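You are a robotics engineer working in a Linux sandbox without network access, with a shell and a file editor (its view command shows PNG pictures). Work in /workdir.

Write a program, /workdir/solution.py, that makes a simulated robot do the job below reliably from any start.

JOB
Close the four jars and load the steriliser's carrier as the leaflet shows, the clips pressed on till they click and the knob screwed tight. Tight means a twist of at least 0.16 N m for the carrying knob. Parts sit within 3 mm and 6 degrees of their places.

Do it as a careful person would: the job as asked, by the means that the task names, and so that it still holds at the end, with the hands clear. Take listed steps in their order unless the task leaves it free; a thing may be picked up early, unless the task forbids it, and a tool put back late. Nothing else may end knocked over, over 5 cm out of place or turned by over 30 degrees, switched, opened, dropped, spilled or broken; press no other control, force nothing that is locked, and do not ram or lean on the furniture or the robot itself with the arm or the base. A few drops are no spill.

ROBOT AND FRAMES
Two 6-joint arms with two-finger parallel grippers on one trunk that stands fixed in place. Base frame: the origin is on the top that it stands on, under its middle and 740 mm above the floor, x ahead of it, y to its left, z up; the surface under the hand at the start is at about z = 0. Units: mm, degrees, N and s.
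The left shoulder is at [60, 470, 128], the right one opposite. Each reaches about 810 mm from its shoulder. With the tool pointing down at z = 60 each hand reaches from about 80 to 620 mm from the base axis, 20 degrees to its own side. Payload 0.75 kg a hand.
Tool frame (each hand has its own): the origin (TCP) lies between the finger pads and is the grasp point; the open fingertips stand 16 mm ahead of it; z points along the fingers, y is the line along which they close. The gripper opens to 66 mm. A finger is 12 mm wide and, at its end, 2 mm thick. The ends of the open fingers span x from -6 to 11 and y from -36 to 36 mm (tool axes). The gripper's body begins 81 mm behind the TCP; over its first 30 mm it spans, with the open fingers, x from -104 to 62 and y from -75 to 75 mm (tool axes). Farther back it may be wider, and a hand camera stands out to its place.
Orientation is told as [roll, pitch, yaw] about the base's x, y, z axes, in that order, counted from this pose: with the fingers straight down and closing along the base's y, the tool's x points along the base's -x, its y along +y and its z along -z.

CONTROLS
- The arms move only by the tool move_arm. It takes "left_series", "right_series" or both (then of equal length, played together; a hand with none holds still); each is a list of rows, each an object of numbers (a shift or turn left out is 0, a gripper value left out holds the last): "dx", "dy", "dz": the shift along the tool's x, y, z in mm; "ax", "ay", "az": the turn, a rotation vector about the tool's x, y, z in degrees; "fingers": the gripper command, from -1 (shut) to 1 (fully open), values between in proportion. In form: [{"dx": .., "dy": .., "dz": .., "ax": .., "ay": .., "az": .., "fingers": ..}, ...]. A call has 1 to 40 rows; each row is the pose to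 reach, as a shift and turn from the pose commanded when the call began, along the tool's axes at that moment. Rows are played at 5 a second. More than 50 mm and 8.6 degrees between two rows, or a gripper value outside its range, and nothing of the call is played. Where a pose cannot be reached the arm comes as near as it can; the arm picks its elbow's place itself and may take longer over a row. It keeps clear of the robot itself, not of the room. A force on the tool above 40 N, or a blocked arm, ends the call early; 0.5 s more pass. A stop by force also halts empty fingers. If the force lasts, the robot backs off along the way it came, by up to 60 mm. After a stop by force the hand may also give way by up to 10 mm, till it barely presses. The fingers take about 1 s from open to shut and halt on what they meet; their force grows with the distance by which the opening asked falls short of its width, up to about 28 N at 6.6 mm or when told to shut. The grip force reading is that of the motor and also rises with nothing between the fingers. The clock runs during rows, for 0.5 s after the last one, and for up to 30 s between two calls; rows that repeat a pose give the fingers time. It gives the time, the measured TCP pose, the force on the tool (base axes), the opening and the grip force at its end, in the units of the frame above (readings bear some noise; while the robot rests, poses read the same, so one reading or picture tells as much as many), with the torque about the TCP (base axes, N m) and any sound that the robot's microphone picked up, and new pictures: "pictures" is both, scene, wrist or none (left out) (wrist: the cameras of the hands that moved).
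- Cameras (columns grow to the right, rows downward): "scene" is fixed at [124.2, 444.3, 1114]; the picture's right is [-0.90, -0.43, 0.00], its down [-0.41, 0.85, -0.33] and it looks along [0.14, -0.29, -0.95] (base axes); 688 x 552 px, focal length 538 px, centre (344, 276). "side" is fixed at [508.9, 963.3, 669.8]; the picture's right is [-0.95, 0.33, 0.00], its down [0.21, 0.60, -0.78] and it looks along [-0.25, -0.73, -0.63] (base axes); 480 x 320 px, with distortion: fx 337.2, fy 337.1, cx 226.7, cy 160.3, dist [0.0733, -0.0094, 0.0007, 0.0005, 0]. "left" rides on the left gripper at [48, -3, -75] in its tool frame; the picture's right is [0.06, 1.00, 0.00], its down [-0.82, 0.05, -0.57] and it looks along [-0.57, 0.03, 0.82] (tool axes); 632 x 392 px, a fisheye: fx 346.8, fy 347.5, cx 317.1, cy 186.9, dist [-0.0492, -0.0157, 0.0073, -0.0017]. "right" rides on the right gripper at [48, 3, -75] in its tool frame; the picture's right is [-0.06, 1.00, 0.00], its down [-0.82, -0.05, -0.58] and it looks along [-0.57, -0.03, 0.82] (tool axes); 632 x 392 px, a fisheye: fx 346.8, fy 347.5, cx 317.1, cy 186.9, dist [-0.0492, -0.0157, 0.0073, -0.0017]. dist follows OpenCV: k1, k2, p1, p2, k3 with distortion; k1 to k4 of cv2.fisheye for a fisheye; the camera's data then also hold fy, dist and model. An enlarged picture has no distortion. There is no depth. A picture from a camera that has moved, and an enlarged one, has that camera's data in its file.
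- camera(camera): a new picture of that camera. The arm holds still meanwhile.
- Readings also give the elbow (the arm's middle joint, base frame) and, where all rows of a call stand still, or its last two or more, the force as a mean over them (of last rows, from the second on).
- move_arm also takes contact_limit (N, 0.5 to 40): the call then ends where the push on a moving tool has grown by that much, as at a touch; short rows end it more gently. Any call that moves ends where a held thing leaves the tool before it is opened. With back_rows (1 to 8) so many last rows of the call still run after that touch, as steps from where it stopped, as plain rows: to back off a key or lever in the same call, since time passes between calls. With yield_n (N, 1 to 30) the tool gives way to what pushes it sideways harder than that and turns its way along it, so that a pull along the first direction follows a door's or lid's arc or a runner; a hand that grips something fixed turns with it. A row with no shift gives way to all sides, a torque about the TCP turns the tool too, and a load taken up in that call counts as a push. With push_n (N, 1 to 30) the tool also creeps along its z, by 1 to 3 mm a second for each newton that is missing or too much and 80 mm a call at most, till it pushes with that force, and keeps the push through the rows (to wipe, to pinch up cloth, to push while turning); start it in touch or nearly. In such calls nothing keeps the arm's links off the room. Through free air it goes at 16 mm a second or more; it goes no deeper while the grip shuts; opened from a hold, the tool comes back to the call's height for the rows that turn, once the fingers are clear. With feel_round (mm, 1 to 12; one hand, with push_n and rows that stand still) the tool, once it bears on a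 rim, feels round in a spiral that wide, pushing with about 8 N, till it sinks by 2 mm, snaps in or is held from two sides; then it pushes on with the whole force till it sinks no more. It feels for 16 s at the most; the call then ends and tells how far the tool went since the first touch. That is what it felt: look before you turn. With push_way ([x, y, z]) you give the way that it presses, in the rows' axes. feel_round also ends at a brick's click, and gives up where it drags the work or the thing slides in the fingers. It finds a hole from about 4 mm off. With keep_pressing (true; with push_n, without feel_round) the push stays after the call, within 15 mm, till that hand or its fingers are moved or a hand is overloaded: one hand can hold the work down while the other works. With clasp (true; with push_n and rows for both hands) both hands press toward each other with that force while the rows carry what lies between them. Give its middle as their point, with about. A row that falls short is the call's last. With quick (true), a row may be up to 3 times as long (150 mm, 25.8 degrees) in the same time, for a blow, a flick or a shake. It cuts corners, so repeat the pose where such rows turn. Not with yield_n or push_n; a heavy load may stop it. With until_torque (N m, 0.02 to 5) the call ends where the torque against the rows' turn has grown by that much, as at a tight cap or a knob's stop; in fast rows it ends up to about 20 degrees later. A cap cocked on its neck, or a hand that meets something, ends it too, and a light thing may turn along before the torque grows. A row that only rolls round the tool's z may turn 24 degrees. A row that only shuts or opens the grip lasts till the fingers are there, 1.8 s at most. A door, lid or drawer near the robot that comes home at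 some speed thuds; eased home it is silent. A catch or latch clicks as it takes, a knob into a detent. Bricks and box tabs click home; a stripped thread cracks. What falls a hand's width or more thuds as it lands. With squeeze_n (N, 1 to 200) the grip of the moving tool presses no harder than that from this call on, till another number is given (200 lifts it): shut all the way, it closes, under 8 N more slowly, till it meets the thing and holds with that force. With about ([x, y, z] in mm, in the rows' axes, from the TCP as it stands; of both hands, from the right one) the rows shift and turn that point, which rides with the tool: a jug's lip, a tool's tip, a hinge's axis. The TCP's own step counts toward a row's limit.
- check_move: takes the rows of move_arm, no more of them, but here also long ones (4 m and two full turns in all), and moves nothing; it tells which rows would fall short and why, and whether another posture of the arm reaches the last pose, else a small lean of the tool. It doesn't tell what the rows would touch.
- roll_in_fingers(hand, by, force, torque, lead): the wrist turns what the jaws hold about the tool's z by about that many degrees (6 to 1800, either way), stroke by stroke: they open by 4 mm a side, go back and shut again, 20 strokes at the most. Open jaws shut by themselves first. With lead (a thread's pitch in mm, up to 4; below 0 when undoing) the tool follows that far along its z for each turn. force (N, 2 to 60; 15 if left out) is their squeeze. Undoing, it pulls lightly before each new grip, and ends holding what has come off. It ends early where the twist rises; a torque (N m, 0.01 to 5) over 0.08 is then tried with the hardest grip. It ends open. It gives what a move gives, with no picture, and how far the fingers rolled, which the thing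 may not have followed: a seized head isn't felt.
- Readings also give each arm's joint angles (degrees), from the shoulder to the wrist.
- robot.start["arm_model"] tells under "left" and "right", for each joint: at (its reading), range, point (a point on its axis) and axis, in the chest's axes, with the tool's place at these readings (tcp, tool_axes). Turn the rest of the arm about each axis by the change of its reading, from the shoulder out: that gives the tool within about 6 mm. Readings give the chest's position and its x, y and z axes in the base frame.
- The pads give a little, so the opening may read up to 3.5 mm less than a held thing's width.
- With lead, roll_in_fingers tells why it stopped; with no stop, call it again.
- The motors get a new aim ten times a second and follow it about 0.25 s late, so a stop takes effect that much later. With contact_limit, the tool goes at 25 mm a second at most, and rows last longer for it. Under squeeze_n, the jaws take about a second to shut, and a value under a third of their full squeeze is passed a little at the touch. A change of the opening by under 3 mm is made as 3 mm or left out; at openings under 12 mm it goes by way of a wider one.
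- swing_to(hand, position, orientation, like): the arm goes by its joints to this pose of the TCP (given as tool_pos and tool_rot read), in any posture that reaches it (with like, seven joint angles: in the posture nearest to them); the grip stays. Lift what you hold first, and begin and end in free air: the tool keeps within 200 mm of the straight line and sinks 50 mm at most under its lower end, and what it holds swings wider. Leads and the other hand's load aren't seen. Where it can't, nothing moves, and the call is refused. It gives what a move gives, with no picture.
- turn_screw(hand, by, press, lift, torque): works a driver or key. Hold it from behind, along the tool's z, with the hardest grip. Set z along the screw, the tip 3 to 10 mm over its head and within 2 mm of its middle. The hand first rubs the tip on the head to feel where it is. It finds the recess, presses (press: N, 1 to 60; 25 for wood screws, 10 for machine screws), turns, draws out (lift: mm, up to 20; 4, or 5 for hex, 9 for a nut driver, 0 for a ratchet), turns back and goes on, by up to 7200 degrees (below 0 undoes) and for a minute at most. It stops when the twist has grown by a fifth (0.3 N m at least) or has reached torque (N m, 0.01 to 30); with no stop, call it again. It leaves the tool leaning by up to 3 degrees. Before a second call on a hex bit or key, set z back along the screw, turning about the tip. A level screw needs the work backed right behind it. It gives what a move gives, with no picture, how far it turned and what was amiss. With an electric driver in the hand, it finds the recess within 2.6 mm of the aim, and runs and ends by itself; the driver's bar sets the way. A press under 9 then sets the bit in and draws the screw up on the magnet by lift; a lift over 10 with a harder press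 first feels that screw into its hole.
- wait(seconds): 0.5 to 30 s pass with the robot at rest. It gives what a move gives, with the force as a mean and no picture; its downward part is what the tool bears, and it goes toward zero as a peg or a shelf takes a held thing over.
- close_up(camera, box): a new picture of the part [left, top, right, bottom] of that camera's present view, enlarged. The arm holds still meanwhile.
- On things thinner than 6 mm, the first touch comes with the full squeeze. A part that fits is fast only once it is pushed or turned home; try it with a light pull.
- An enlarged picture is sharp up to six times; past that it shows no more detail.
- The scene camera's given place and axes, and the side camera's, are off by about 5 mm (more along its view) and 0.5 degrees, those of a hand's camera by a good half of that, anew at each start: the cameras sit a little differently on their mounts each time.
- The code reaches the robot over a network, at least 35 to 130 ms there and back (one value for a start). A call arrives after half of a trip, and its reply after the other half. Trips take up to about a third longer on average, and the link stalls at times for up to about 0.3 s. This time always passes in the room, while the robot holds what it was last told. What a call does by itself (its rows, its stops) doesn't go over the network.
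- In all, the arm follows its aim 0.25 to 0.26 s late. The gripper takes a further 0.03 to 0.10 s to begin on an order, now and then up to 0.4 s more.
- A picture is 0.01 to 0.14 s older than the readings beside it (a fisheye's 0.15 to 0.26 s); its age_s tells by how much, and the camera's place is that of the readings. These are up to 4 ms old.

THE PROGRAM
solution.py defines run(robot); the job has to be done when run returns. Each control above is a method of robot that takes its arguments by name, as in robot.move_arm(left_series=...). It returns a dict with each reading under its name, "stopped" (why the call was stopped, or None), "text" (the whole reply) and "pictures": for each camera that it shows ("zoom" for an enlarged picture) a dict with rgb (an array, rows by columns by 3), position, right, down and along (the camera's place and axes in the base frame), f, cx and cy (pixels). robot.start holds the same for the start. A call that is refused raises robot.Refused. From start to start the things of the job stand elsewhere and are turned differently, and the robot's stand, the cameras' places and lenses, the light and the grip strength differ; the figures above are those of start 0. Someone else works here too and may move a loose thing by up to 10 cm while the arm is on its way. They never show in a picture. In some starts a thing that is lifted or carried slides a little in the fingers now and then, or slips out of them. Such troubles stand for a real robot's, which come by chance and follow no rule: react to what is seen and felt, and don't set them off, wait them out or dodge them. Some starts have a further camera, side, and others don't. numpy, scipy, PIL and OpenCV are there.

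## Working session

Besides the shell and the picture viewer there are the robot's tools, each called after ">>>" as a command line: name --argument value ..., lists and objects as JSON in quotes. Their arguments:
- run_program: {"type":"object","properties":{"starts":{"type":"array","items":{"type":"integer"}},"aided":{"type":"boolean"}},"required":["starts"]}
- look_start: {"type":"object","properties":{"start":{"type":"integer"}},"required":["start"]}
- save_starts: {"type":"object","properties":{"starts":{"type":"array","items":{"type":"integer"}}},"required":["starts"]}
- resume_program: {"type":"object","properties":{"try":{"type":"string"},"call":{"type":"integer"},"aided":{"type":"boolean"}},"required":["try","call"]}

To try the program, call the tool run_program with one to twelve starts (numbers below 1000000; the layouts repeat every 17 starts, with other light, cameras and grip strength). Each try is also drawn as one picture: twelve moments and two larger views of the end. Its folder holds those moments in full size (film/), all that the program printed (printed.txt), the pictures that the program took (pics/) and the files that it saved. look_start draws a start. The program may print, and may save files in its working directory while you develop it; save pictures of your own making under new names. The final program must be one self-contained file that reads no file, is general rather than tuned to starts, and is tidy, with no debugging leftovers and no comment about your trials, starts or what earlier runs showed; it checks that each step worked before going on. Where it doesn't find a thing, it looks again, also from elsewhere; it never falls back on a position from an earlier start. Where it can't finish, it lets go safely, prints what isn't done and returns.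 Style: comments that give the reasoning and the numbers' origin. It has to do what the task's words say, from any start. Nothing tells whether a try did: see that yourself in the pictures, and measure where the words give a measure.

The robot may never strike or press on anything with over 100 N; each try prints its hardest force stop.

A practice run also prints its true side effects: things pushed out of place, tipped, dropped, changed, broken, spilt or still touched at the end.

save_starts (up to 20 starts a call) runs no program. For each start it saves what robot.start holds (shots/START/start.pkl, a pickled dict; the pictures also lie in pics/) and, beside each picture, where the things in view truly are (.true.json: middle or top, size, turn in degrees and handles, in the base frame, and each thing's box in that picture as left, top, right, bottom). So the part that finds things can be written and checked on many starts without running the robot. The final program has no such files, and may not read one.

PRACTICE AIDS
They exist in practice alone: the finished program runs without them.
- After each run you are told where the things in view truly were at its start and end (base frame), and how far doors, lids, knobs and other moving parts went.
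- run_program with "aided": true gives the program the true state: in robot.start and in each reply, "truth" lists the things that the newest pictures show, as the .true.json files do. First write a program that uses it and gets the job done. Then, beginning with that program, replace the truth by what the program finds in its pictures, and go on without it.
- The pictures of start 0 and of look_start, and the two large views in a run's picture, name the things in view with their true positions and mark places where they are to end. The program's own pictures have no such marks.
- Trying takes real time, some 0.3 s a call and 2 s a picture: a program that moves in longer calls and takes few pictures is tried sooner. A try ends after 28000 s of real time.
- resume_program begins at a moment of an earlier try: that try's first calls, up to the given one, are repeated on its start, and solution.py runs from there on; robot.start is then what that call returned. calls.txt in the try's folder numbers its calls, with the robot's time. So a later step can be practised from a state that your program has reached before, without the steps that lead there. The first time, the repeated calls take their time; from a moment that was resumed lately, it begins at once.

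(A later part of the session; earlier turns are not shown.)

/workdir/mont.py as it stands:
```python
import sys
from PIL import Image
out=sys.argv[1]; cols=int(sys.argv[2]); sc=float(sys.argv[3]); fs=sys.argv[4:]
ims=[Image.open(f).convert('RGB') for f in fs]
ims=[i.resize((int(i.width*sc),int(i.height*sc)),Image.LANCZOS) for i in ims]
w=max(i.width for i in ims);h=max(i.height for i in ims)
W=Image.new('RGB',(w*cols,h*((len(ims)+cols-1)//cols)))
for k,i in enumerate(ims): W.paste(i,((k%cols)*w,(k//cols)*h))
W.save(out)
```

```bash
cd /workdir; for s in 19 24 34; do echo == $s; grep -E "LET GO|PRESSED|PLACED|TROUBLE|WIDE !|real time|CLIP|PULL|TIGHT|missing" runs/030_start$s/out.txt | cut -c1-130; done
```

```text
== 19
[23] missing []
[99] LET GO bean jar [2.26 0.88 0.77] 0.9907173015582202 2.5365965743406305
[99] PLACED bean jar [2.26 0.88 0.77] 0.9907173015582202 2.5365965743406305 t 186.6
[131] LET GO mirabelle jar [0.67 0.1  2.24] 0.17671506601591602 0.1221595190011441
[131] PLACED mirabelle jar [0.67 0.1  2.24] 0.17671506601591602 0.1221595190011441 t 228.6
[164] LET GO cherry jar [2.   1.13 0.56] -0.5582929291142067 0.5806142627583991
[164] PLACED cherry jar [2.   1.13 0.56] -0.5582929291142067 0.5806142627583991 t 265.8
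[191] LET GO damson jar [ 1.24 -0.48  0.26] 0.02607779348822703 0.4103563579645205
[191] PLACED damson jar [ 1.24 -0.48  0.26] 0.02607779348822703 0.4103563579645205 t 298.7
[221] LET GO seal [-0.01 -0.56  0.84] -0.21029573881276065 1.6391447691002787
[231] PRESSED [-0.13 -0.41  0.97] -0.2691755059839238 0.6157715478844579
[231] PLACED seal [-0.13 -0.41  0.97] -0.2691755059839238 0.6157715478844579 t 364.5
[256] LET GO seal [0.69 0.41 2.11] -0.20224741675920654 4.34021683867514
[276] PRESSED [-2.97 -0.19  0.71] 1.7425012240143474 1.0981506038391589
[276] PLACED seal [-2.97 -0.19  0.71] 1.7425012240143474 1.0981506038391589 t 428.7
[299] LET GO seal [0.25 1.05 1.44] -0.14969022101740848 1.9867583846837757
[309] PRESSED [-0.1   0.77  0.75] 0.022568553278432546 0.7788257580184441
[309] PLACED seal [-0.1   0.77  0.75] 0.022568553278432546 0.7788257580184441 t 480.9
[335] LET GO seal [0.9  0.79 2.2 ] 2.842705189585729 1.528795673300839
[359] PRESSED [-0.49  1.51  0.18] 0.41974799742502 0.819206382676158
[359] PLACED seal [-0.49  1.51  0.18] 0.41974799742502 0.819206382676158 t 559.3
[388] LET GO lid [-0.62  1.32  1.07] -0.8649154690494925 0.3577501531822069
[388] PLACED lid [-0.62  1.32  1.07] -0.8649154690494925 0.3577501531822069 t 594.3
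[414] LET GO lid [ 0.15 -0.32  0.78] -1.047858618723069 0.29766918320440794
[414] PLACED lid [ 0.15 -0.32  0.78] -1.047858618723069 0.29766918320440794 t 632.4
[445] LET GO lid [-0.35  0.17  0.19] -0.2604890651479934 0.08866264189069714
[445] PLACED lid [-0.35  0.17  0.19] -0.2604890651479934 0.08866264189069714 t 664.3
[473] LET GO lid [ 0.16 -0.08  0.62] -0.18668047934440324 0.04088911640904549
[473] PLACED lid [ 0.16 -0.08  0.62] -0.18668047934440324 0.04088911640904549 t 700.7
[489] in hand clip [-0.07 -1.17 -0.38  0.11  0.18  0.48] score 0.71 0.82 seen 0.53 open 10.9 WIDE !
[529] LET GO clip [ 0.2  -0.99  2.66] -0.2595745491043999 0.6028596142314194
[530] CLIP [ 0.96 -0.89  2.66] -0.2595745491043999 0.6028596142314194
[545] PLACED clip [0. 0. 0.] 0.0 0.0 t 819.1
[558] in hand clip [ 1.81 -1.24 -0.04  0.03 -2.61  0.88] score 0.70 0.84 seen 0.82 open 26.9 WIDE !
[605] LET GO clip [0.77 0.88 2.91] -0.6085605867992427 0.9444833742865328
[606] CLIP [-0.36 -0.56  2.91] -0.6085605867992427 0.9444833742865328
[618] PLACED clip [-0.  0.  0.] 0.0 0.0 t 932.8
[633] TROUBLE the right arm was stopped: stopped (right hand): the force on the tool passed its limit at 44 N (the readings are fr
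[645] in hand clip [-0.71 -0.09  0.45 -1.31  3.89  2.43] score 0.54 0.64 seen 0.64 open 0.0 WIDE !
[649] TROUBLE the clip is no longer held as it was ['  File "solution.py", line 1850, in carry', '    ~~~~~~~~~~^^', '    raise Tr
[677] TROUBLE the right arm was stopped: stopped (right hand): the force on the tool passed its limit at 48 N (the readings are fr
[697] in hand clip [ 1.75 -0.8  -2.37  1.33  4.44  2.1 ] score 0.50 0.58 seen 0.72 open 0.0 WIDE !
[701] in hand clip [-6.47 -0.15 -2.61  0.66  0.18 -2.71] score 0.01 0.09 seen 0.47 open 0.0 WIDE !
[701] TROUBLE the clip is no longer held as it was ['  File "solution.py", line 1850, in carry', '    ~~~~~~~~~~^^', '    raise Tr
[724] TROUBLE the right arm was stopped: stopped (right hand): the force on the tool passed its limit at 44 N (the readings are fr
[731] TROUBLE the clip is not where it was ['  File "solution.py", line 1801, in look_at', '           ~~~~~~~~~~~~^^^^^^^^^^^^^^^
[744] in hand clip [-2.12  0.1   1.33 -2.86  3.79  0.35] score 0.47 0.64 seen 0.61 open 0.0 WIDE !
[748] in hand clip [-4.45 -0.13 -3.95  1.11 -0.79 -2.36] score 0.01 0.07 seen 0.42 open 0.0 WIDE !
[748] TROUBLE the clip is no longer held as it was ['  File "solution.py", line 1850, in carry', '    ~~~~~~~~~~^^', '    raise Tr
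[778] in hand clip [ 1.78  1.15  0.71  0.52 -0.38  0.83] score 0.71 0.86 seen 0.58 open 10.9 WIDE !
[807] in hand clip [-2.11 -0.24  4.76  0.21 14.14  0.25] score 0.66 0.81 seen 0.33 open 26.9 WIDE !
[816] LET GO clip [-2.33  0.37  2.27] -2.386051728431653 0.3908504832459247
[818] TROUBLE the seal is not where it was ['  File "solution.py", line 2096, in press_clip', '                                   
[818] real time 1450 cpu 101
== 24
[23] missing []
[98] LET GO mirabelle jar [-0.41 -1.02  0.13] -0.62970080955197 2.042415098992497
[98] PLACED mirabelle jar [-0.41 -1.02  0.13] -0.62970080955197 2.042415098992497 t 198.6
[124] LET GO cherry jar [0.23 0.72 0.82] 0.49458512955713196 0.06172528695172803
[124] PLACED cherry jar [0.23 0.72 0.82] 0.49458512955713196 0.06172528695172803 t 225.9
[149] LET GO bean jar [0.59 0.66 0.48] -0.004114759953822045 0.09816618388872675
[149] PLACED bean jar [0.59 0.66 0.48] -0.004114759953822045 0.09816618388872675 t 257.0
[172] LET GO damson jar [ 0.14 -0.41  0.37] -1.3401423405402255 0.3953729235414556
[172] PLACED damson jar [ 0.14 -0.41  0.37] -1.3401423405402255 0.3953729235414556 t 288.5
[202] LET GO seal [1.18 0.73 2.68] -0.34308409441473486 0.24672818543648267
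[212] PRESSED [-0.7   0.03  0.37] -0.7170238739570891 0.8272822226361867
[212] PLACED seal [-0.7   0.03  0.37] -0.7170238739570891 0.8272822226361867 t 350.5
[234] LET GO seal [0.15 1.22 2.33] 0.08010027832975197 0.7199773010902477
[244] PRESSED [-0.13 -0.47  0.7 ] 0.014957690534828316 0.8281194457849884
[244] PLACED seal [-0.13 -0.47  0.7 ] 0.014957690534828316 0.8281194457849884 t 385.6
[253] in hand seal [ 0.85 -0.76 -1.05  4.3  -1.25  2.03] score 0.57 0.65 seen 0.59 open 3.9 WIDE !
[254] TROUBLE the right hand has no room to look ['  File "solution.py", line 1800, in look_at', '                           ~~~~~
[287] LET GO seal [-1.37  0.2   2.47] -1.914151354577541 0.25477896372024617
[303] PRESSED [-1.82 -0.25  0.88] -1.8612209132282942 0.3907496561619322
[303] PLACED seal [-1.82 -0.25  0.88] -1.8612209132282942 0.3907496561619322 t 471.3
[328] LET GO seal [-0.62  1.08  2.27] -0.6880960245131291 1.6574994791759994
[338] PRESSED [ 0.68 -0.21  1.81] -0.8791907597990587 1.7052806461232015
[352] PRESSED [ 1.59 -2.69  0.44] -0.14311568173488354 0.8384455474707421
[352] PLACED seal [ 1.59 -2.69  0.44] -0.14311568173488354 0.8384455474707421 t 533.2
[375] LET GO lid [-0.8   0.73  0.81] -0.6155919136700447 0.14552036582000777
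[375] PLACED lid [-0.8   0.73  0.81] -0.6155919136700447 0.14552036582000777 t 559.7
[408] LET GO lid [ 0.19 -0.03  0.44] 0.17811153782878364 0.03446794025150269
[408] PLACED lid [ 0.19 -0.03  0.44] 0.17811153782878364 0.03446794025150269 t 601.8
[433] LET GO lid [-0.27 -0.12  0.8 ] 0.41044551258936224 0.17543518843244085
[433] PLACED lid [-0.27 -0.12  0.8 ] 0.41044551258936224 0.17543518843244085 t 628.9
[456] LET GO lid [-0.44 -0.28 -1.34] -0.11599046816283476 0.4644616351787343
[456] PLACED lid [-0.44 -0.28 -1.34] -0.11599046816283476 0.4644616351787343 t 655.5
[502] LET GO clip [-0.41  0.83  2.56] 0.0486520577965166 1.660574130945409
[504] TROUBLE the seal is not where it was ['  File "solution.py", line 2096, in press_clip', '                                   
[539] LET GO clip [1.   1.3  1.36] 0.1490076367134492 0.38661344116066065
[540] CLIP [-0.2  -0.52  1.36] 0.1490076367134492 0.38661344116066065
[554] PLACED clip [0. 0. 0.] 0.0 0.0 t 798.6
[606] LET GO clip [-0.46  1.63  0.23] -0.14515903978029598 0.914602223179695
[608] TROUBLE the seal is not where it was ['  File "solution.py", line 2096, in press_clip', '                                   
[636] in hand clip [ 0.91 -0.25  0.12 -0.05 -0.14  0.52] score 0.70 0.80 seen 0.44 open 12.9 WIDE !
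[645] LET GO clip [-0.26 -2.22  2.34] -1.1080650088407538 0.7475518496479953
[646] CLIP [ 1.06 -1.09  2.34] -1.1080650088407538 0.7475518496479953
[658] PLACED clip [0. 0. 0.] 0.0 0.0 t 948.5
[686] LET GO clip [-4.16 -0.98  2.38] 0.30814540473920715 0.999733450046314
[688] TROUBLE the seal is not where it was ['  File "solution.py", line 2096, in press_clip', '                                   
[720] LET GO clip [-2.29 -1.    1.74] 0.06936885286501138 0.8183519428821833
[722] TROUBLE the seal is not where it was ['  File "solution.py", line 2096, in press_clip', '                                   
[741] in hand clip [-0.17  0.55 -0.77 -0.37  0.73 -0.06] score 0.78 0.85 seen 0.54 open 13.2 WIDE !
[755] LET GO clip [-0.91 -0.65  2.03] 1.1158096386880487 0.8707745709575693
[757] TROUBLE the seal is not where it was ['  File "solution.py", line 2096, in press_clip', '                                   
[792] LET GO clip [-2.02 -0.22  1.27] 1.1234826557313227 0.6289931741297045
[793] CLIP [0.63 1.6  1.27] 1.1234826557313227 0.6289931741297045
[802] PLACED clip [0. 0. 0.] 0.0 0.0 t 1162.7
[831] LET GO clip [-1.54  0.19  1.83] 0.08076991305190973 0.917804110776674
[832] CLIP [-0.53  1.04  1.83] 0.08076991305190973 0.917804110776674
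[843] PLACED clip [0. 0. 0.] 0.0 0.0 t 1226.3
[868] PULL 0.47390041703468455 [-6.3, -9.2, -24.3] 31.5
[871] PLACED knob [-3.82 -2.64  7.04] -4.7167208114346835 11.598078479516417 t 1258.5
[879] TROUBLE the knob is not where it was ['  File "solution.py", line 1801, in look_at', '           ~~~~~~~~~~~~^^^^^^^^^^^^^^^
[894] TROUBLE the knob is not where it was ['  File "solution.py", line 1801, in look_at', '           ~~~~~~~~~~~~^^^^^^^^^^^^^^^
[908] TROUBLE the knob is not where it was ['  File "solution.py", line 1801, in look_at', '           ~~~~~~~~~~~~^^^^^^^^^^^^^^^
[908] real time 1701 cpu 104
== 34
[22] missing []
[97] LET GO mirabelle jar [-0.69 -1.55  1.06] -1.1758970495925212 2.7146906678088536
[97] PLACED mirabelle jar [-0.69 -1.55  1.06] -1.1758970495925212 2.7146906678088536 t 193.8
[121] LET GO cherry jar [0.43 0.4  1.05] 0.3578929083823681 0.16357719443397548
[121] PLACED cherry jar [0.43 0.4  1.05] 0.3578929083823681 0.16357719443397548 t 220.7
[146] LET GO bean jar [1.92 1.99 1.03] -3.293216650490649e-06 1.6519615518068396
[146] PLACED bean jar [1.92 1.99 1.03] -3.293216650490649e-06 1.6519615518068396 t 250.8
[170] LET GO damson jar [1.85 0.26 1.39] -0.16691564305811823 0.37831098583792705
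[170] PLACED damson jar [1.85 0.26 1.39] -0.16691564305811823 0.37831098583792705 t 284.0
[195] LET GO seal [1.57 0.1  2.48] 0.5102280427663857 1.5451586468504912
[205] PRESSED [ 0.91 -0.35  0.22] 0.28462594550154563 0.2313470497928769
[205] PLACED seal [ 0.91 -0.35  0.22] 0.28462594550154563 0.2313470497928769 t 335.2
[231] LET GO seal [-0.45 -0.08  2.76] 2.1936867725394222 0.42126817227854996
[241] PRESSED [-0.38 -0.01  1.5 ] 2.0453299157083507 0.8870522768223922
[241] PLACED seal [-0.38 -0.01  1.5 ] 2.0453299157083507 0.8870522768223922 t 391.5
[256] in hand seal [-1.33 -0.25 -0.12  0.93 -4.05 -0.11] score 0.90 0.97 seen 0.60 open 4.0 WIDE !
[265] LET GO seal [-1.08  0.03  1.87] 0.8549288454915427 1.4973733233328497
[277] PRESSED [-1.46 -0.98  0.34] 1.335529780440254 1.0599646138460357
[277] PLACED seal [-1.46 -0.98  0.34] 1.335529780440254 1.0599646138460357 t 442.8
[332] LET GO seal [ 0.36 -0.36  1.41] 0.2943180390039686 1.6297910849407362
[342] PRESSED [-0.07 -0.26  1.  ] 0.12706761968075853 0.47099044260309525
[342] PLACED seal [-0.07 -0.26  1.  ] 0.12706761968075853 0.47099044260309525 t 542.7
[364] LET GO lid [0.07 0.14 1.05] -0.11221977070185574 0.10170186778170129
[364] PLACED lid [0.07 0.14 1.05] -0.11221977070185574 0.10170186778170129 t 569.4
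[388] LET GO lid [-0.03  0.28  2.21] 0.32536462175386305 0.594053349055005
[388] PLACED lid [-0.03  0.28  2.21] 0.32536462175386305 0.594053349055005 t 596.7
[413] LET GO lid [ 0.06 -0.13  1.04] 0.27216175219963645 0.10680728474162052
[413] PLACED lid [ 0.06 -0.13  1.04] 0.27216175219963645 0.10680728474162052 t 625.8
[440] LET GO lid [-1.23  0.96  0.53] -0.6935774369405863 0.08549114805091579
[440] PLACED lid [-1.23  0.96  0.53] -0.6935774369405863 0.08549114805091579 t 669.6
[457] TROUBLE the right arm was stopped: stopped (right hand): the force on the tool passed its limit at 43 N (the readings are fr
[473] TROUBLE the clip was missed ['  File "solution.py", line 2003, in fetch', '    ~~~~~~~~~^^^^^^^^^^^^^^^^^^^^^^^^', '    rais
[478] TROUBLE the clip is not where it was ['  File "solution.py", line 1801, in look_at', '           ~~~~~~~~~~~~^^^^^^^^^^^^^^^
[482] TROUBLE the right hand has no room to look ['  File "solution.py", line 1800, in look_at', '                           ~~~~~
[498] TROUBLE the right arm was stopped: stopped (right hand): the force on the tool passed its limit at 46 N (the readings are fr
[504] TROUBLE the clip is not where it was ['  File "solution.py", line 1801, in look_at', '           ~~~~~~~~~~~~^^^^^^^^^^^^^^^
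[526] in hand clip [-1.18 -0.16  0.81  0.45 -4.84 -1.52] score 0.59 0.75 seen 0.25 open 26.8 WIDE !
[541] LET GO clip [-1.34  0.29  2.01] -0.25856160332466516 0.703884063602201
[543] TROUBLE the seal is not where it was ['  File "solution.py", line 2096, in press_clip', '                                   
[576] LET GO clip [-1.77  1.35  3.14] -1.0201863085526384 0.2851272054984563
[578] TROUBLE the seal is not where it was ['  File "solution.py", line 2096, in press_clip', '                                   
[578] real time 1048 cpu 77
```

```bash
cd /workdir; awk -F'[][]' '$2>=618 && $2<=750' runs/030_start19/out.txt | grep -v "truth\|found" | cut -c1-170; echo; awk -F'[][]' '$2>=440 && $2<=527' runs/030_start34/out.txt | grep -v "truth\|found" | cut -c1-170
```

```text
[618] PLACED clip [-0.  0.  0.] 0.0 0.0 t 932.8
[618] plan [('right', 44, 48, [110.0, -200.0]), ('right', 8, 0, [449.0, -102.0])] 3.92
[627] measure clip moved [ 0.   -0.51 -0.23 -0.73  0.81  0.66] score 0.68 seen 1.00
[629] measure clip moved [ 1.03 -0.04  0.51  0.36  0.1  -0.62] score 0.74 seen 1.00
[631]   settle [ 6.24  3.07 12.05]
[633] TROUBLE the right arm was stopped: stopped (right hand): the force on the tool passed its limit at 44 N (the readings are from after the stop); the commanded pose i
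[633] plan [('right', 35, 35, [510.0, -400.0]), ('right', 8, 0, [356.0, -107.0])] 4.25
[638] measure clip moved [-1.52 -1.12 -0.51  0.1   0.16 -0.41] score 0.80 seen 0.12
[639] measure clip moved [-1.08 -0.91 -0.6  -0.36 -0.11 -0.8 ] score 0.85 seen 0.28
[641] measure clip moved [-0.52  1.81 -0.04  0.16  0.14  0.82] score 0.71 seen 0.73
[643]   settle [-0.02  1.12 -0.4 ]
[644] gripped 0.0 24.1 skew 0 off [ 0.53  2.56 -1.55 -0.11  0.   -0.19]
[645] in hand clip [-0.71 -0.09  0.45 -1.31  3.89  2.43] score 0.54 0.64 seen 0.64 open 0.0 WIDE !
[649] in hand clip [-0.01 -0.   -0.    0.   -0.01 -0.01] score 0.00 0.06 seen 0.67 open 0.0 [-5.6  -0.22 -3.45  0.97 -0.96 -3.32]
[649] TROUBLE the clip is no longer held as it was ['  File "solution.py", line 1850, in carry', '    ~~~~~~~~~~^^', '    raise Trouble(f"the {self.thing.kind.name} is no
[654]   settle [ 2.91 -2.67  0.37]
[656]   settle [-0.31  0.93 -0.4 ]
[658]   settle [-0.69  1.36 -0.81]
[660]   settle [-1.1   0.88 -0.64]
[662]   settle [0.15 0.32 0.05]
[663]   down 17.6 [-0.72 -0.73 17.01] [0.8, 2.2, 2.8] None None
[664]   down 8.8 [-0.82 -0.99  7.2 ] [-0.1, 0.9, 2.8] None None
[665]   down 0.0 [-0.67 -0.93  0.8 ] [-5.0, -3.3, 7.5] None None
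[667] plan [('right', 34, 48, [110.0, -200.0]), ('right', 8, 0, [449.0, -102.0])] 3.94
[671] measure clip moved [-5.15 -0.3  -0.1   0.4  -0.08  1.23] score 0.69 seen 1.00
[673] measure clip moved [-0.32  0.11  0.26  0.14 -0.   -0.06] score 0.67 seen 0.99
[675]   settle [ 6.14  3.47 11.8 ]
[677] TROUBLE the right arm was stopped: stopped (right hand): the force on the tool passed its limit at 48 N (the readings are from after the stop); the commanded pose i
[677] plan [('right', 35, 35, [510.0, -400.0]), ('right', 8, 0, [356.0, -107.0])] 4.35
[682] measure clip moved [ 14.98 -14.85  -2.69   1.47   0.68  -5.64] score 0.44 seen 0.85
[683] measure clip moved [ 12.68 -18.35  -0.85  -0.41  -0.25  -7.43] score 0.70 seen 1.00
[685] measure clip moved [ 0.19 -0.44  0.18  0.32  0.22  1.72] score 0.71 seen 0.68
[687]   settle [-1.82  4.38 -0.31]
[689]   settle [ 1.79 -4.56 -0.26]
[691]   settle [ 1.35 -2.87 -0.5 ]
[693]   settle [ 1.19 -2.45  0.11]
[695]   settle [-0.11 -0.44 -0.32]
[696] gripped 0.0 24.5 skew 0 off [-0.36 -0.48 -0.27 -0.04  0.28 -0.36]
[697] in hand clip [ 1.75 -0.8  -2.37  1.33  4.44  2.1 ] score 0.50 0.58 seen 0.72 open 0.0 WIDE !
[701] in hand clip [-6.47 -0.15 -2.61  0.66  0.18 -2.71] score 0.01 0.09 seen 0.47 open 0.0 WIDE !
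[701] TROUBLE the clip is no longer held as it was ['  File "solution.py", line 1850, in carry', '    ~~~~~~~~~~^^', '    raise Trouble(f"the {self.thing.kind.name} is no
[706]   settle [ 0.97 -1.97 -1.13]
[708]   settle [ 0.31 -0.4  -1.05]
[709]   down 17.6 [-0.68 -1.03 13.46] [-0.5, 0.8, 4.1] None None
[710]   down 8.8 [-0.47 -1.15  5.9 ] [-0.7, 0.9, 2.1] None None
[711]   down 0.0 [-0.42 -1.09 -0.5 ] [-5.3, -2.3, 7.6] None None
[713] plan [('right', 44, 48, [110.0, -200.0]), ('right', 8, 0, [449.0, -102.0])] 4.12
[718] measure clip moved [-5.8   0.36  0.25 -0.26  0.4  -1.47] score 0.69 seen 1.00
[720] measure clip moved [-0.21 -0.19 -0.09 -0.04  0.08  0.17] score 0.70 seen 0.98
[722]   settle [ 6.04  3.59 11.4 ]
[724] TROUBLE the right arm was stopped: stopped (right hand): the force on the tool passed its limit at 44 N (the readings are from after the stop); the commanded pose i
[724] plan [('right', 45, 35, [510.0, -400.0]), ('right', 8, 0, [356.0, -107.0])] 4.73
[730] measure clip moved [  3.28 -15.22   1.88  -0.67   0.53  -8.15] score 0.50 seen 0.73
[731] measure clip moved [ -1.63 -26.18   2.52   0.02   0.63  16.38] score 0.38 seen 0.68
[731] TROUBLE the clip is not where it was ['  File "solution.py", line 1801, in look_at', '           ~~~~~~~~~~~~^^^^^^^^^^^^^^^^^^^^^^^^^^^^^', '    raise Lost(thing)'
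[734] look_around [ 684.82 -177.94    0.  ] []
[734] plan [('right', 35, 35, [510.0, -400.0]), ('right', 8, 0, [356.0, -107.0])] 4.74
[738] measure clip moved [ 1.62 -1.52 -0.63 -0.09 -0.77 -2.07] score 0.73 seen 1.00
[740] measure clip moved [-0.23 -1.01  0.28  0.04 -0.03 -0.56] score 0.72 seen 0.89
[742]   settle [ 0.31 -0.01 -0.04]
[743] gripped 0.0 24.3 skew 0 off [-0.41 -0.26 -0.58  0.05 -0.09  0.15]
[744] in hand clip [-2.12  0.1   1.33 -2.86  3.79  0.35] score 0.47 0.64 seen 0.61 open 0.0 WIDE !
[748] in hand clip [-4.45 -0.13 -3.95  1.11 -0.79 -2.36] score 0.01 0.07 seen 0.42 open 0.0 WIDE !
[748] TROUBLE the clip is no longer held as it was ['  File "solution.py", line 1850, in carry', '    ~~~~~~~~~~^^', '    raise Trouble(f"the {self.thing.kind.name} is no

[440] measure lid moved [-0.65  0.03 -0.76 -0.47  0.14 -0.17] score 0.90 seen 1.00
[440] LET GO lid [-1.23  0.96  0.53] -0.6935774369405863 0.08549114805091579
[440] PLACED lid [-1.23  0.96  0.53] -0.6935774369405863 0.08549114805091579 t 669.6
[440] plan [('right', 47, 48, [390.0, -440.0]), ('right', 9, 15, [422.0, -2.0])] 3.93
[443] measure clip moved [ 0.33 -1.47 -0.57  0.38 -0.68 -1.  ] score 0.83 seen 0.58
[445] measure clip moved [ 0.    0.07 -0.1   0.19 -0.13  0.04] score 0.79 seen 0.54
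[447]   settle [ 1.2   6.97 11.68]
[449]   settle [ 1.05  7.05 11.56]
[451]   settle [ 1.13  7.11 11.59]
[453]   settle [ 0.85  6.84 11.3 ]
[455]   settle [ 0.85  6.81 11.18]
[457] TROUBLE the right arm was stopped: stopped (right hand): the force on the tool passed its limit at 43 N (the readings are from after the stop); the commanded pose i
[457] plan [('right', 4, 45, [327.0, -3.0])] 2.84
[462] measure clip moved [-0.37 -0.06 -0.39  0.2  -1.45  0.09] score 0.65 seen 0.73
[464] measure clip moved [ 0.4  -0.36 -0.28  0.19 -0.09  1.08] score 0.74 seen 0.56
[466]   settle [ 2.15  0.75 -0.08]
[468]   settle [ 0.23 -1.35 -0.15]
[470]   settle [ 0.42 -0.46 -0.09]
[471] gripped 0.0 25.7 skew 0 off [ 1.51  3.18 -1.67 -0.57 -0.41 -1.16]
[473] TROUBLE the clip was missed ['  File "solution.py", line 2003, in fetch', '    ~~~~~~~~~^^^^^^^^^^^^^^^^^^^^^^^^', '    raise Trouble(f"the {thing.kind.name} was mi
[473] plan [('right', 35, 35, [110.0, 160.0]), ('left', 8, 0, [329.0, 94.0])] 4.77
[477] measure clip moved [-0.37 12.82  2.09  0.02  0.   -6.66] score 0.15 seen 0.04
[478] measure clip moved [-31.72  25.77   1.76  -0.07  -0.19  15.79] score 0.23 seen 0.11
[478] TROUBLE the clip is not where it was ['  File "solution.py", line 1801, in look_at', '           ~~~~~~~~~~~~^^^^^^^^^^^^^^^^^^^^^^^^^^^^^', '    raise Lost(thing)'
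[481] look_around [558.41 -12.81   0.  ] []
[481] plan [('right', 46, 25, [185.0, 157.0]), ('left', 4, 45, [329.0, 94.0])] 5.6
[482] TROUBLE the right hand has no room to look ['  File "solution.py", line 1800, in look_at', '                           ~~~~~~~^^^^^^^^^^^^^^^^^^^^^^^^^^^^^^^^^^^^^^
[482] plan [('right', 44, 48, [390.0, -440.0]), ('right', 9, 15, [422.0, -2.0])] 4.14
[486] measure clip moved [  3.82 -18.62   0.2   -0.25  -0.1   -2.94] score 0.59 seen 0.99
[488] measure clip moved [ 0.05 -0.34  0.16 -0.13  0.05  0.27] score 0.59 seen 1.00
[490]   settle [ 2.44  5.67 12.56]
[492]   settle [ 2.46  5.78 12.26]
[494]   settle [ 2.61  5.7  12.27]
[496]   settle [ 2.44  5.65 12.27]
[498] TROUBLE the right arm was stopped: stopped (right hand): the force on the tool passed its limit at 46 N (the readings are from after the stop); the commanded pose i
[498] plan [('right', 7, 60, [390.0, -320.0]), ('right', 9, 15, [422.0, -2.0])] 3.88
[503] measure clip moved [-1.32  4.67  2.3   0.13  0.16 -1.79] score 0.30 seen 1.00
[504] measure clip moved [ 15.6    6.63   0.32   0.37   1.5  -20.4 ] score 0.56 seen 0.91
[504] TROUBLE the clip is not where it was ['  File "solution.py", line 1801, in look_at', '           ~~~~~~~~~~~~^^^^^^^^^^^^^^^^^^^^^^^^^^^^^', '    raise Lost(thing)'
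[507] look_around [ 313.68 -244.93    0.  ] []
[507] plan [('right', 6, 60, [327.0, -3.0])] 2.76
[510] measure clip moved [ 0.99  0.85 -0.09 -0.17 -0.63  0.24] score 0.63 seen 0.95
[512] measure clip moved [-1.03 -0.28  0.31  0.05 -0.04  0.71] score 0.69 seen 0.52
[514]   settle [3.65 0.91 7.51]
[516]   settle [-1.19 -0.59 -1.01]
[518]   settle [-0.51  0.03 -1.01]
[519] gripped 26.8 33.0 skew 0 off [-0.76  1.34 -0.7  -0.29 -0.29 -0.29]
[520] in hand clip [-0.79 -0.9  -0.31 -0.01 -0.06  1.03] score 0.61 0.64 seen 0.25 open 26.8 [-1.88 -0.48  1.42  0.1  -0.04 -0.83]
[524] measure seal moved [ 0.28  0.38  0.03  0.11 -0.15 -1.12] score 0.63 seen 0.99
[526] in hand clip [-1.18 -0.16  0.81  0.45 -4.84 -1.52] score 0.59 0.75 seen 0.25 open 26.8 WIDE !
```

```bash
cd /workdir; python3 mont.py /tmp/m.png 4 0.55 $(ls runs/030_start19/v06[2-4]*.jpg | head -8) $(ls runs/030_start34/v04[4-7]*.jpg | sed -n 2,9p)
```

```text
(no output)
```

View /tmp/m.png

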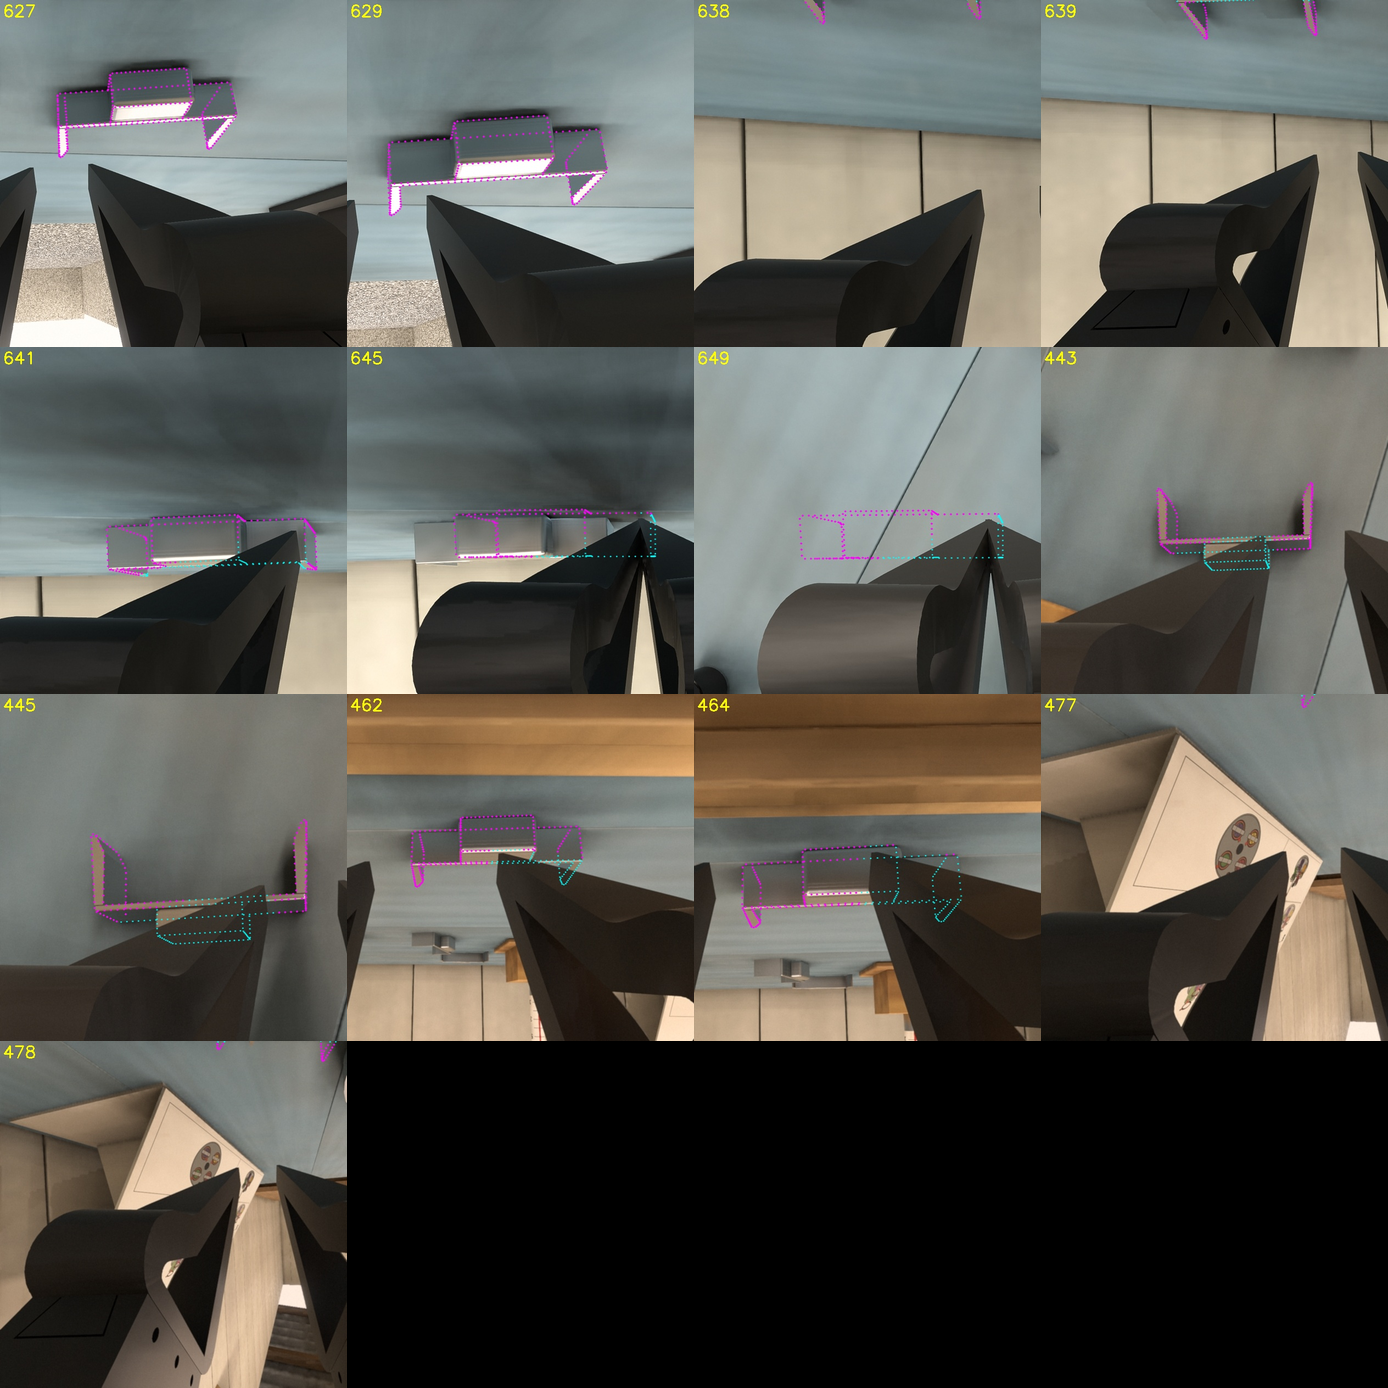

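```bash
cd /workdir; grep -h "measure seal" runs/030_start24/out.txt | tail -32 | cut -c1-120; awk -F'[][]' '$2>=843' runs/030_start24/out.txt | grep -v "truth\|found\|settle" | cut -c1-200 | head -40; python3 mont.py /tmp/m.png 4 0.55 runs/030_start24/v050[234]*.jpg runs/030_start24/v0540*.jpg runs/030_start24/v0607*.jpg runs/030_start24/v0687*.jpg $(ls runs/030_start24/v08[4-7]*.jpg | tail -6)
```

```text
[309] measure seal moved [-0.28  0.26  0.15  0.01  0.02  0.07] score 0.97 seen 0.77
[328] measure seal moved [ 0.07  0.85 -1.4  -1.63 -0.63 -0.68] score 0.97 seen 0.77
[338] measure seal moved [-0.07 -1.83 -0.46  1.48 -0.95 -0.15] score 0.97 seen 0.86
[352] measure seal moved [-1.19 -2.36 -1.37 -0.43  0.98  0.72] score 0.96 seen 0.87
[365] measure seal moved [ 0.56  0.68 -0.22  0.42  0.15 -0.72] score 0.89 seen 0.83
[392] measure seal moved [-0.17 -0.45  0.04 -0.01  0.    0.05] score 0.99 seen 0.12
[393] measure seal moved [-0.28 -0.3   0.05 -0.01  0.    0.01] score 0.99 seen 0.12
[421] measure seal moved [ 2.12 -0.59  0.74  0.33  0.55 -0.36] score 0.95 seen 0.99
[446] measure seal moved [ 0.33 -0.23  0.    0.02  0.    0.09] score 0.99 seen 0.23
[491] measure seal moved [-0.03 -0.21 -0.31  0.01 -0.02 -0.49] score 0.70 seen 0.47
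[503] measure seal moved [ 1.28  0.48 -0.43 -0.01 -0.02  0.12] score 0.52 seen 0.63
[504] measure seal moved [ 0.99  0.77 -1.06  0.02 -0.09  0.01] score 0.47 seen 0.62
[528] measure seal moved [ 1.19  0.07 -0.84  0.12 -0.15 -0.66] score 0.83 seen 0.73
[540] measure seal moved [ 0.36 -0.67 -0.61  0.25 -0.13 -0.56] score 0.69 seen 0.76
[591] measure seal moved [ 1.27  0.9  -0.51 -0.02 -0.05 -0.33] score 0.62 seen 0.33
[607] measure seal moved [-1.28  0.15 -0.05  0.01 -0.   -0.57] score 0.50 seen 0.61
[608] measure seal moved [-1.93  0.39 -0.94 -0.   -0.09 -0.06] score 0.48 seen 0.62
[634] measure seal moved [-1.43  0.85 -0.55  0.11  0.12 -0.19] score 0.83 seen 0.67
[646] measure seal moved [-0.16  0.39 -0.04  0.29  0.01 -0.93] score 0.67 seen 0.93
[673] measure seal moved [-0.73  4.   -0.19 -0.08  0.03 -0.09] score 0.70 seen 1.00
[687] measure seal moved [-0.25 -0.12 -0.8  -0.13  0.04  1.01] score 0.59 seen 1.00
[688] measure seal moved [-0.18 -0.36 -0.66 -0.07  0.05  1.17] score 0.60 seen 1.00
[709] measure seal moved [ 0.29 -0.73 -0.21  0.08  0.19  0.9 ] score 0.81 seen 0.68
[721] measure seal moved [-1.32 -0.69 -0.26  0.08  0.06  1.21] score 0.59 seen 0.62
[722] measure seal moved [-1.36 -0.74 -0.3  -0.    0.06  1.26] score 0.58 seen 0.62
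[744] measure seal moved [-1.51 -1.08 -0.23  0.15  0.45  1.05] score 0.80 seen 0.65
[756] measure seal moved [ 0.58 -0.91  0.12  0.25  0.26  1.28] score 0.57 seen 0.63
[757] measure seal moved [ 0.63 -0.87  0.13  0.2   0.24  1.37] score 0.53 seen 0.63
[779] measure seal moved [ 0.35  0.36 -0.03 -0.   -0.01  0.78] score 0.83 seen 0.61
[793] measure seal moved [-0.24  0.43 -0.2   0.04  0.02  1.67] score 0.62 seen 0.79
[820] measure seal moved [-0.75  0.29 -0.24  0.16 -0.08 -0.55] score 0.68 seen 1.00
[832] measure seal moved [-0.1   0.56 -0.4   0.17 -0.11 -0.18] score 0.62 seen 1.00
[843] PLACED clip [0. 0. 0.] 0.0 0.0 t 1226.3
[843] plan [('right', 4, 20, [408.0, 8.0])] 2.31
[846] measure knob moved [-0.54  1.47  0.28 -2.02  0.9  -0.66] score 0.58 seen 1.00
[848] measure knob moved [ 0.86 -2.38  0.84  0.37  0.01  0.33] score 0.71 seen 1.00
[853] gripped 32.7 33.1 skew 0 off [ 0.12  0.11 -0.16  0.2   0.08 -0.01]
[854] in hand knob [ 0.27 -0.13 -0.92 -0.01 -0.69 -0.08] score 0.53 0.59 seen 0.52 open 32.7 [ 1.   -0.22 -1.76  0.16  0.19 -0.19]
[857] measure carrier moved [-0.14 -0.32  0.12 -0.04  0.06 -0.06] score 0.80 seen 0.24
[859] in hand knob [-0.24 -0.14 -0.22  0.06 -0.9  -0.04] score 0.69 0.71 seen 0.52 open 32.7 [ 0.4  -0.28 -0.97  0.45 -0.07 -0.39]
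[864]   down 9.8 [ 0.28  0.49 11.3 ] [14.0, 19.3, 5.1] None None
[865]   down 4.5 [0.75 1.37 8.57] [11.1, 16.1, 2.1] None None
[867]   roll 28.4 0.08 [408.96   8.64 163.16] [14.3, 17.9, 2.7] None None
[868] PULL 0.47390041703468455 [-6.3, -9.2, -24.3] 31.5
[871] PLACED knob [-3.82 -2.64  7.04] -4.7167208114346835 11.598078479516417 t 1258.5
[878] measure knob moved [ 0.77 -1.78  2.33 -1.62 -0.68  1.91] score 0.52 seen 1.00
[879] measure knob moved [ 0.9  -1.94  2.3  -1.44 -1.75  7.  ] score 0.52 seen 1.00
[879] TROUBLE the knob is not where it was ['  File "solution.py", line 1801, in look_at', '           ~~~~~~~~~~~~^^^^^^^^^^^^^^^^^^^^^^^^^^^^^', '    raise Lost(thing)']
[888] carrier now [ 0.13  0.3   0.    0.    0.   -0.02] 0.684481972867205
[893] measure knob moved [ 0.85 -2.29  2.24 -1.8  -0.72  0.93] score 0.51 seen 1.00
[894] measure knob moved [ 0.81 -2.17  2.27 -1.91 -0.9   0.86] score 0.50 seen 1.00
[894] TROUBLE the knob is not where it was ['  File "solution.py", line 1801, in look_at', '           ~~~~~~~~~~~~^^^^^^^^^^^^^^^^^^^^^^^^^^^^^', '    raise Lost(thing)']
[902] carrier now [ 0. -0.  0.  0.  0. -0.] 0.6933635483915966
[907] measure knob moved [ 0.78 -1.95  2.13 -1.47 -0.67  0.75] score 0.51 seen 1.00
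[908] measure knob moved [ 0.9  -1.01  2.92 -2.16 -1.44 -6.49] score 0.50 seen 1.00
[908] TROUBLE the knob is not where it was ['  File "solution.py", line 1801, in look_at', '           ~~~~~~~~~~~~^^^^^^^^^^^^^^^^^^^^^^^^^^^^^', '    raise Lost(thing)']
[908] Traceback (most recent call last):
[908] real time 1701 cpu 104
```

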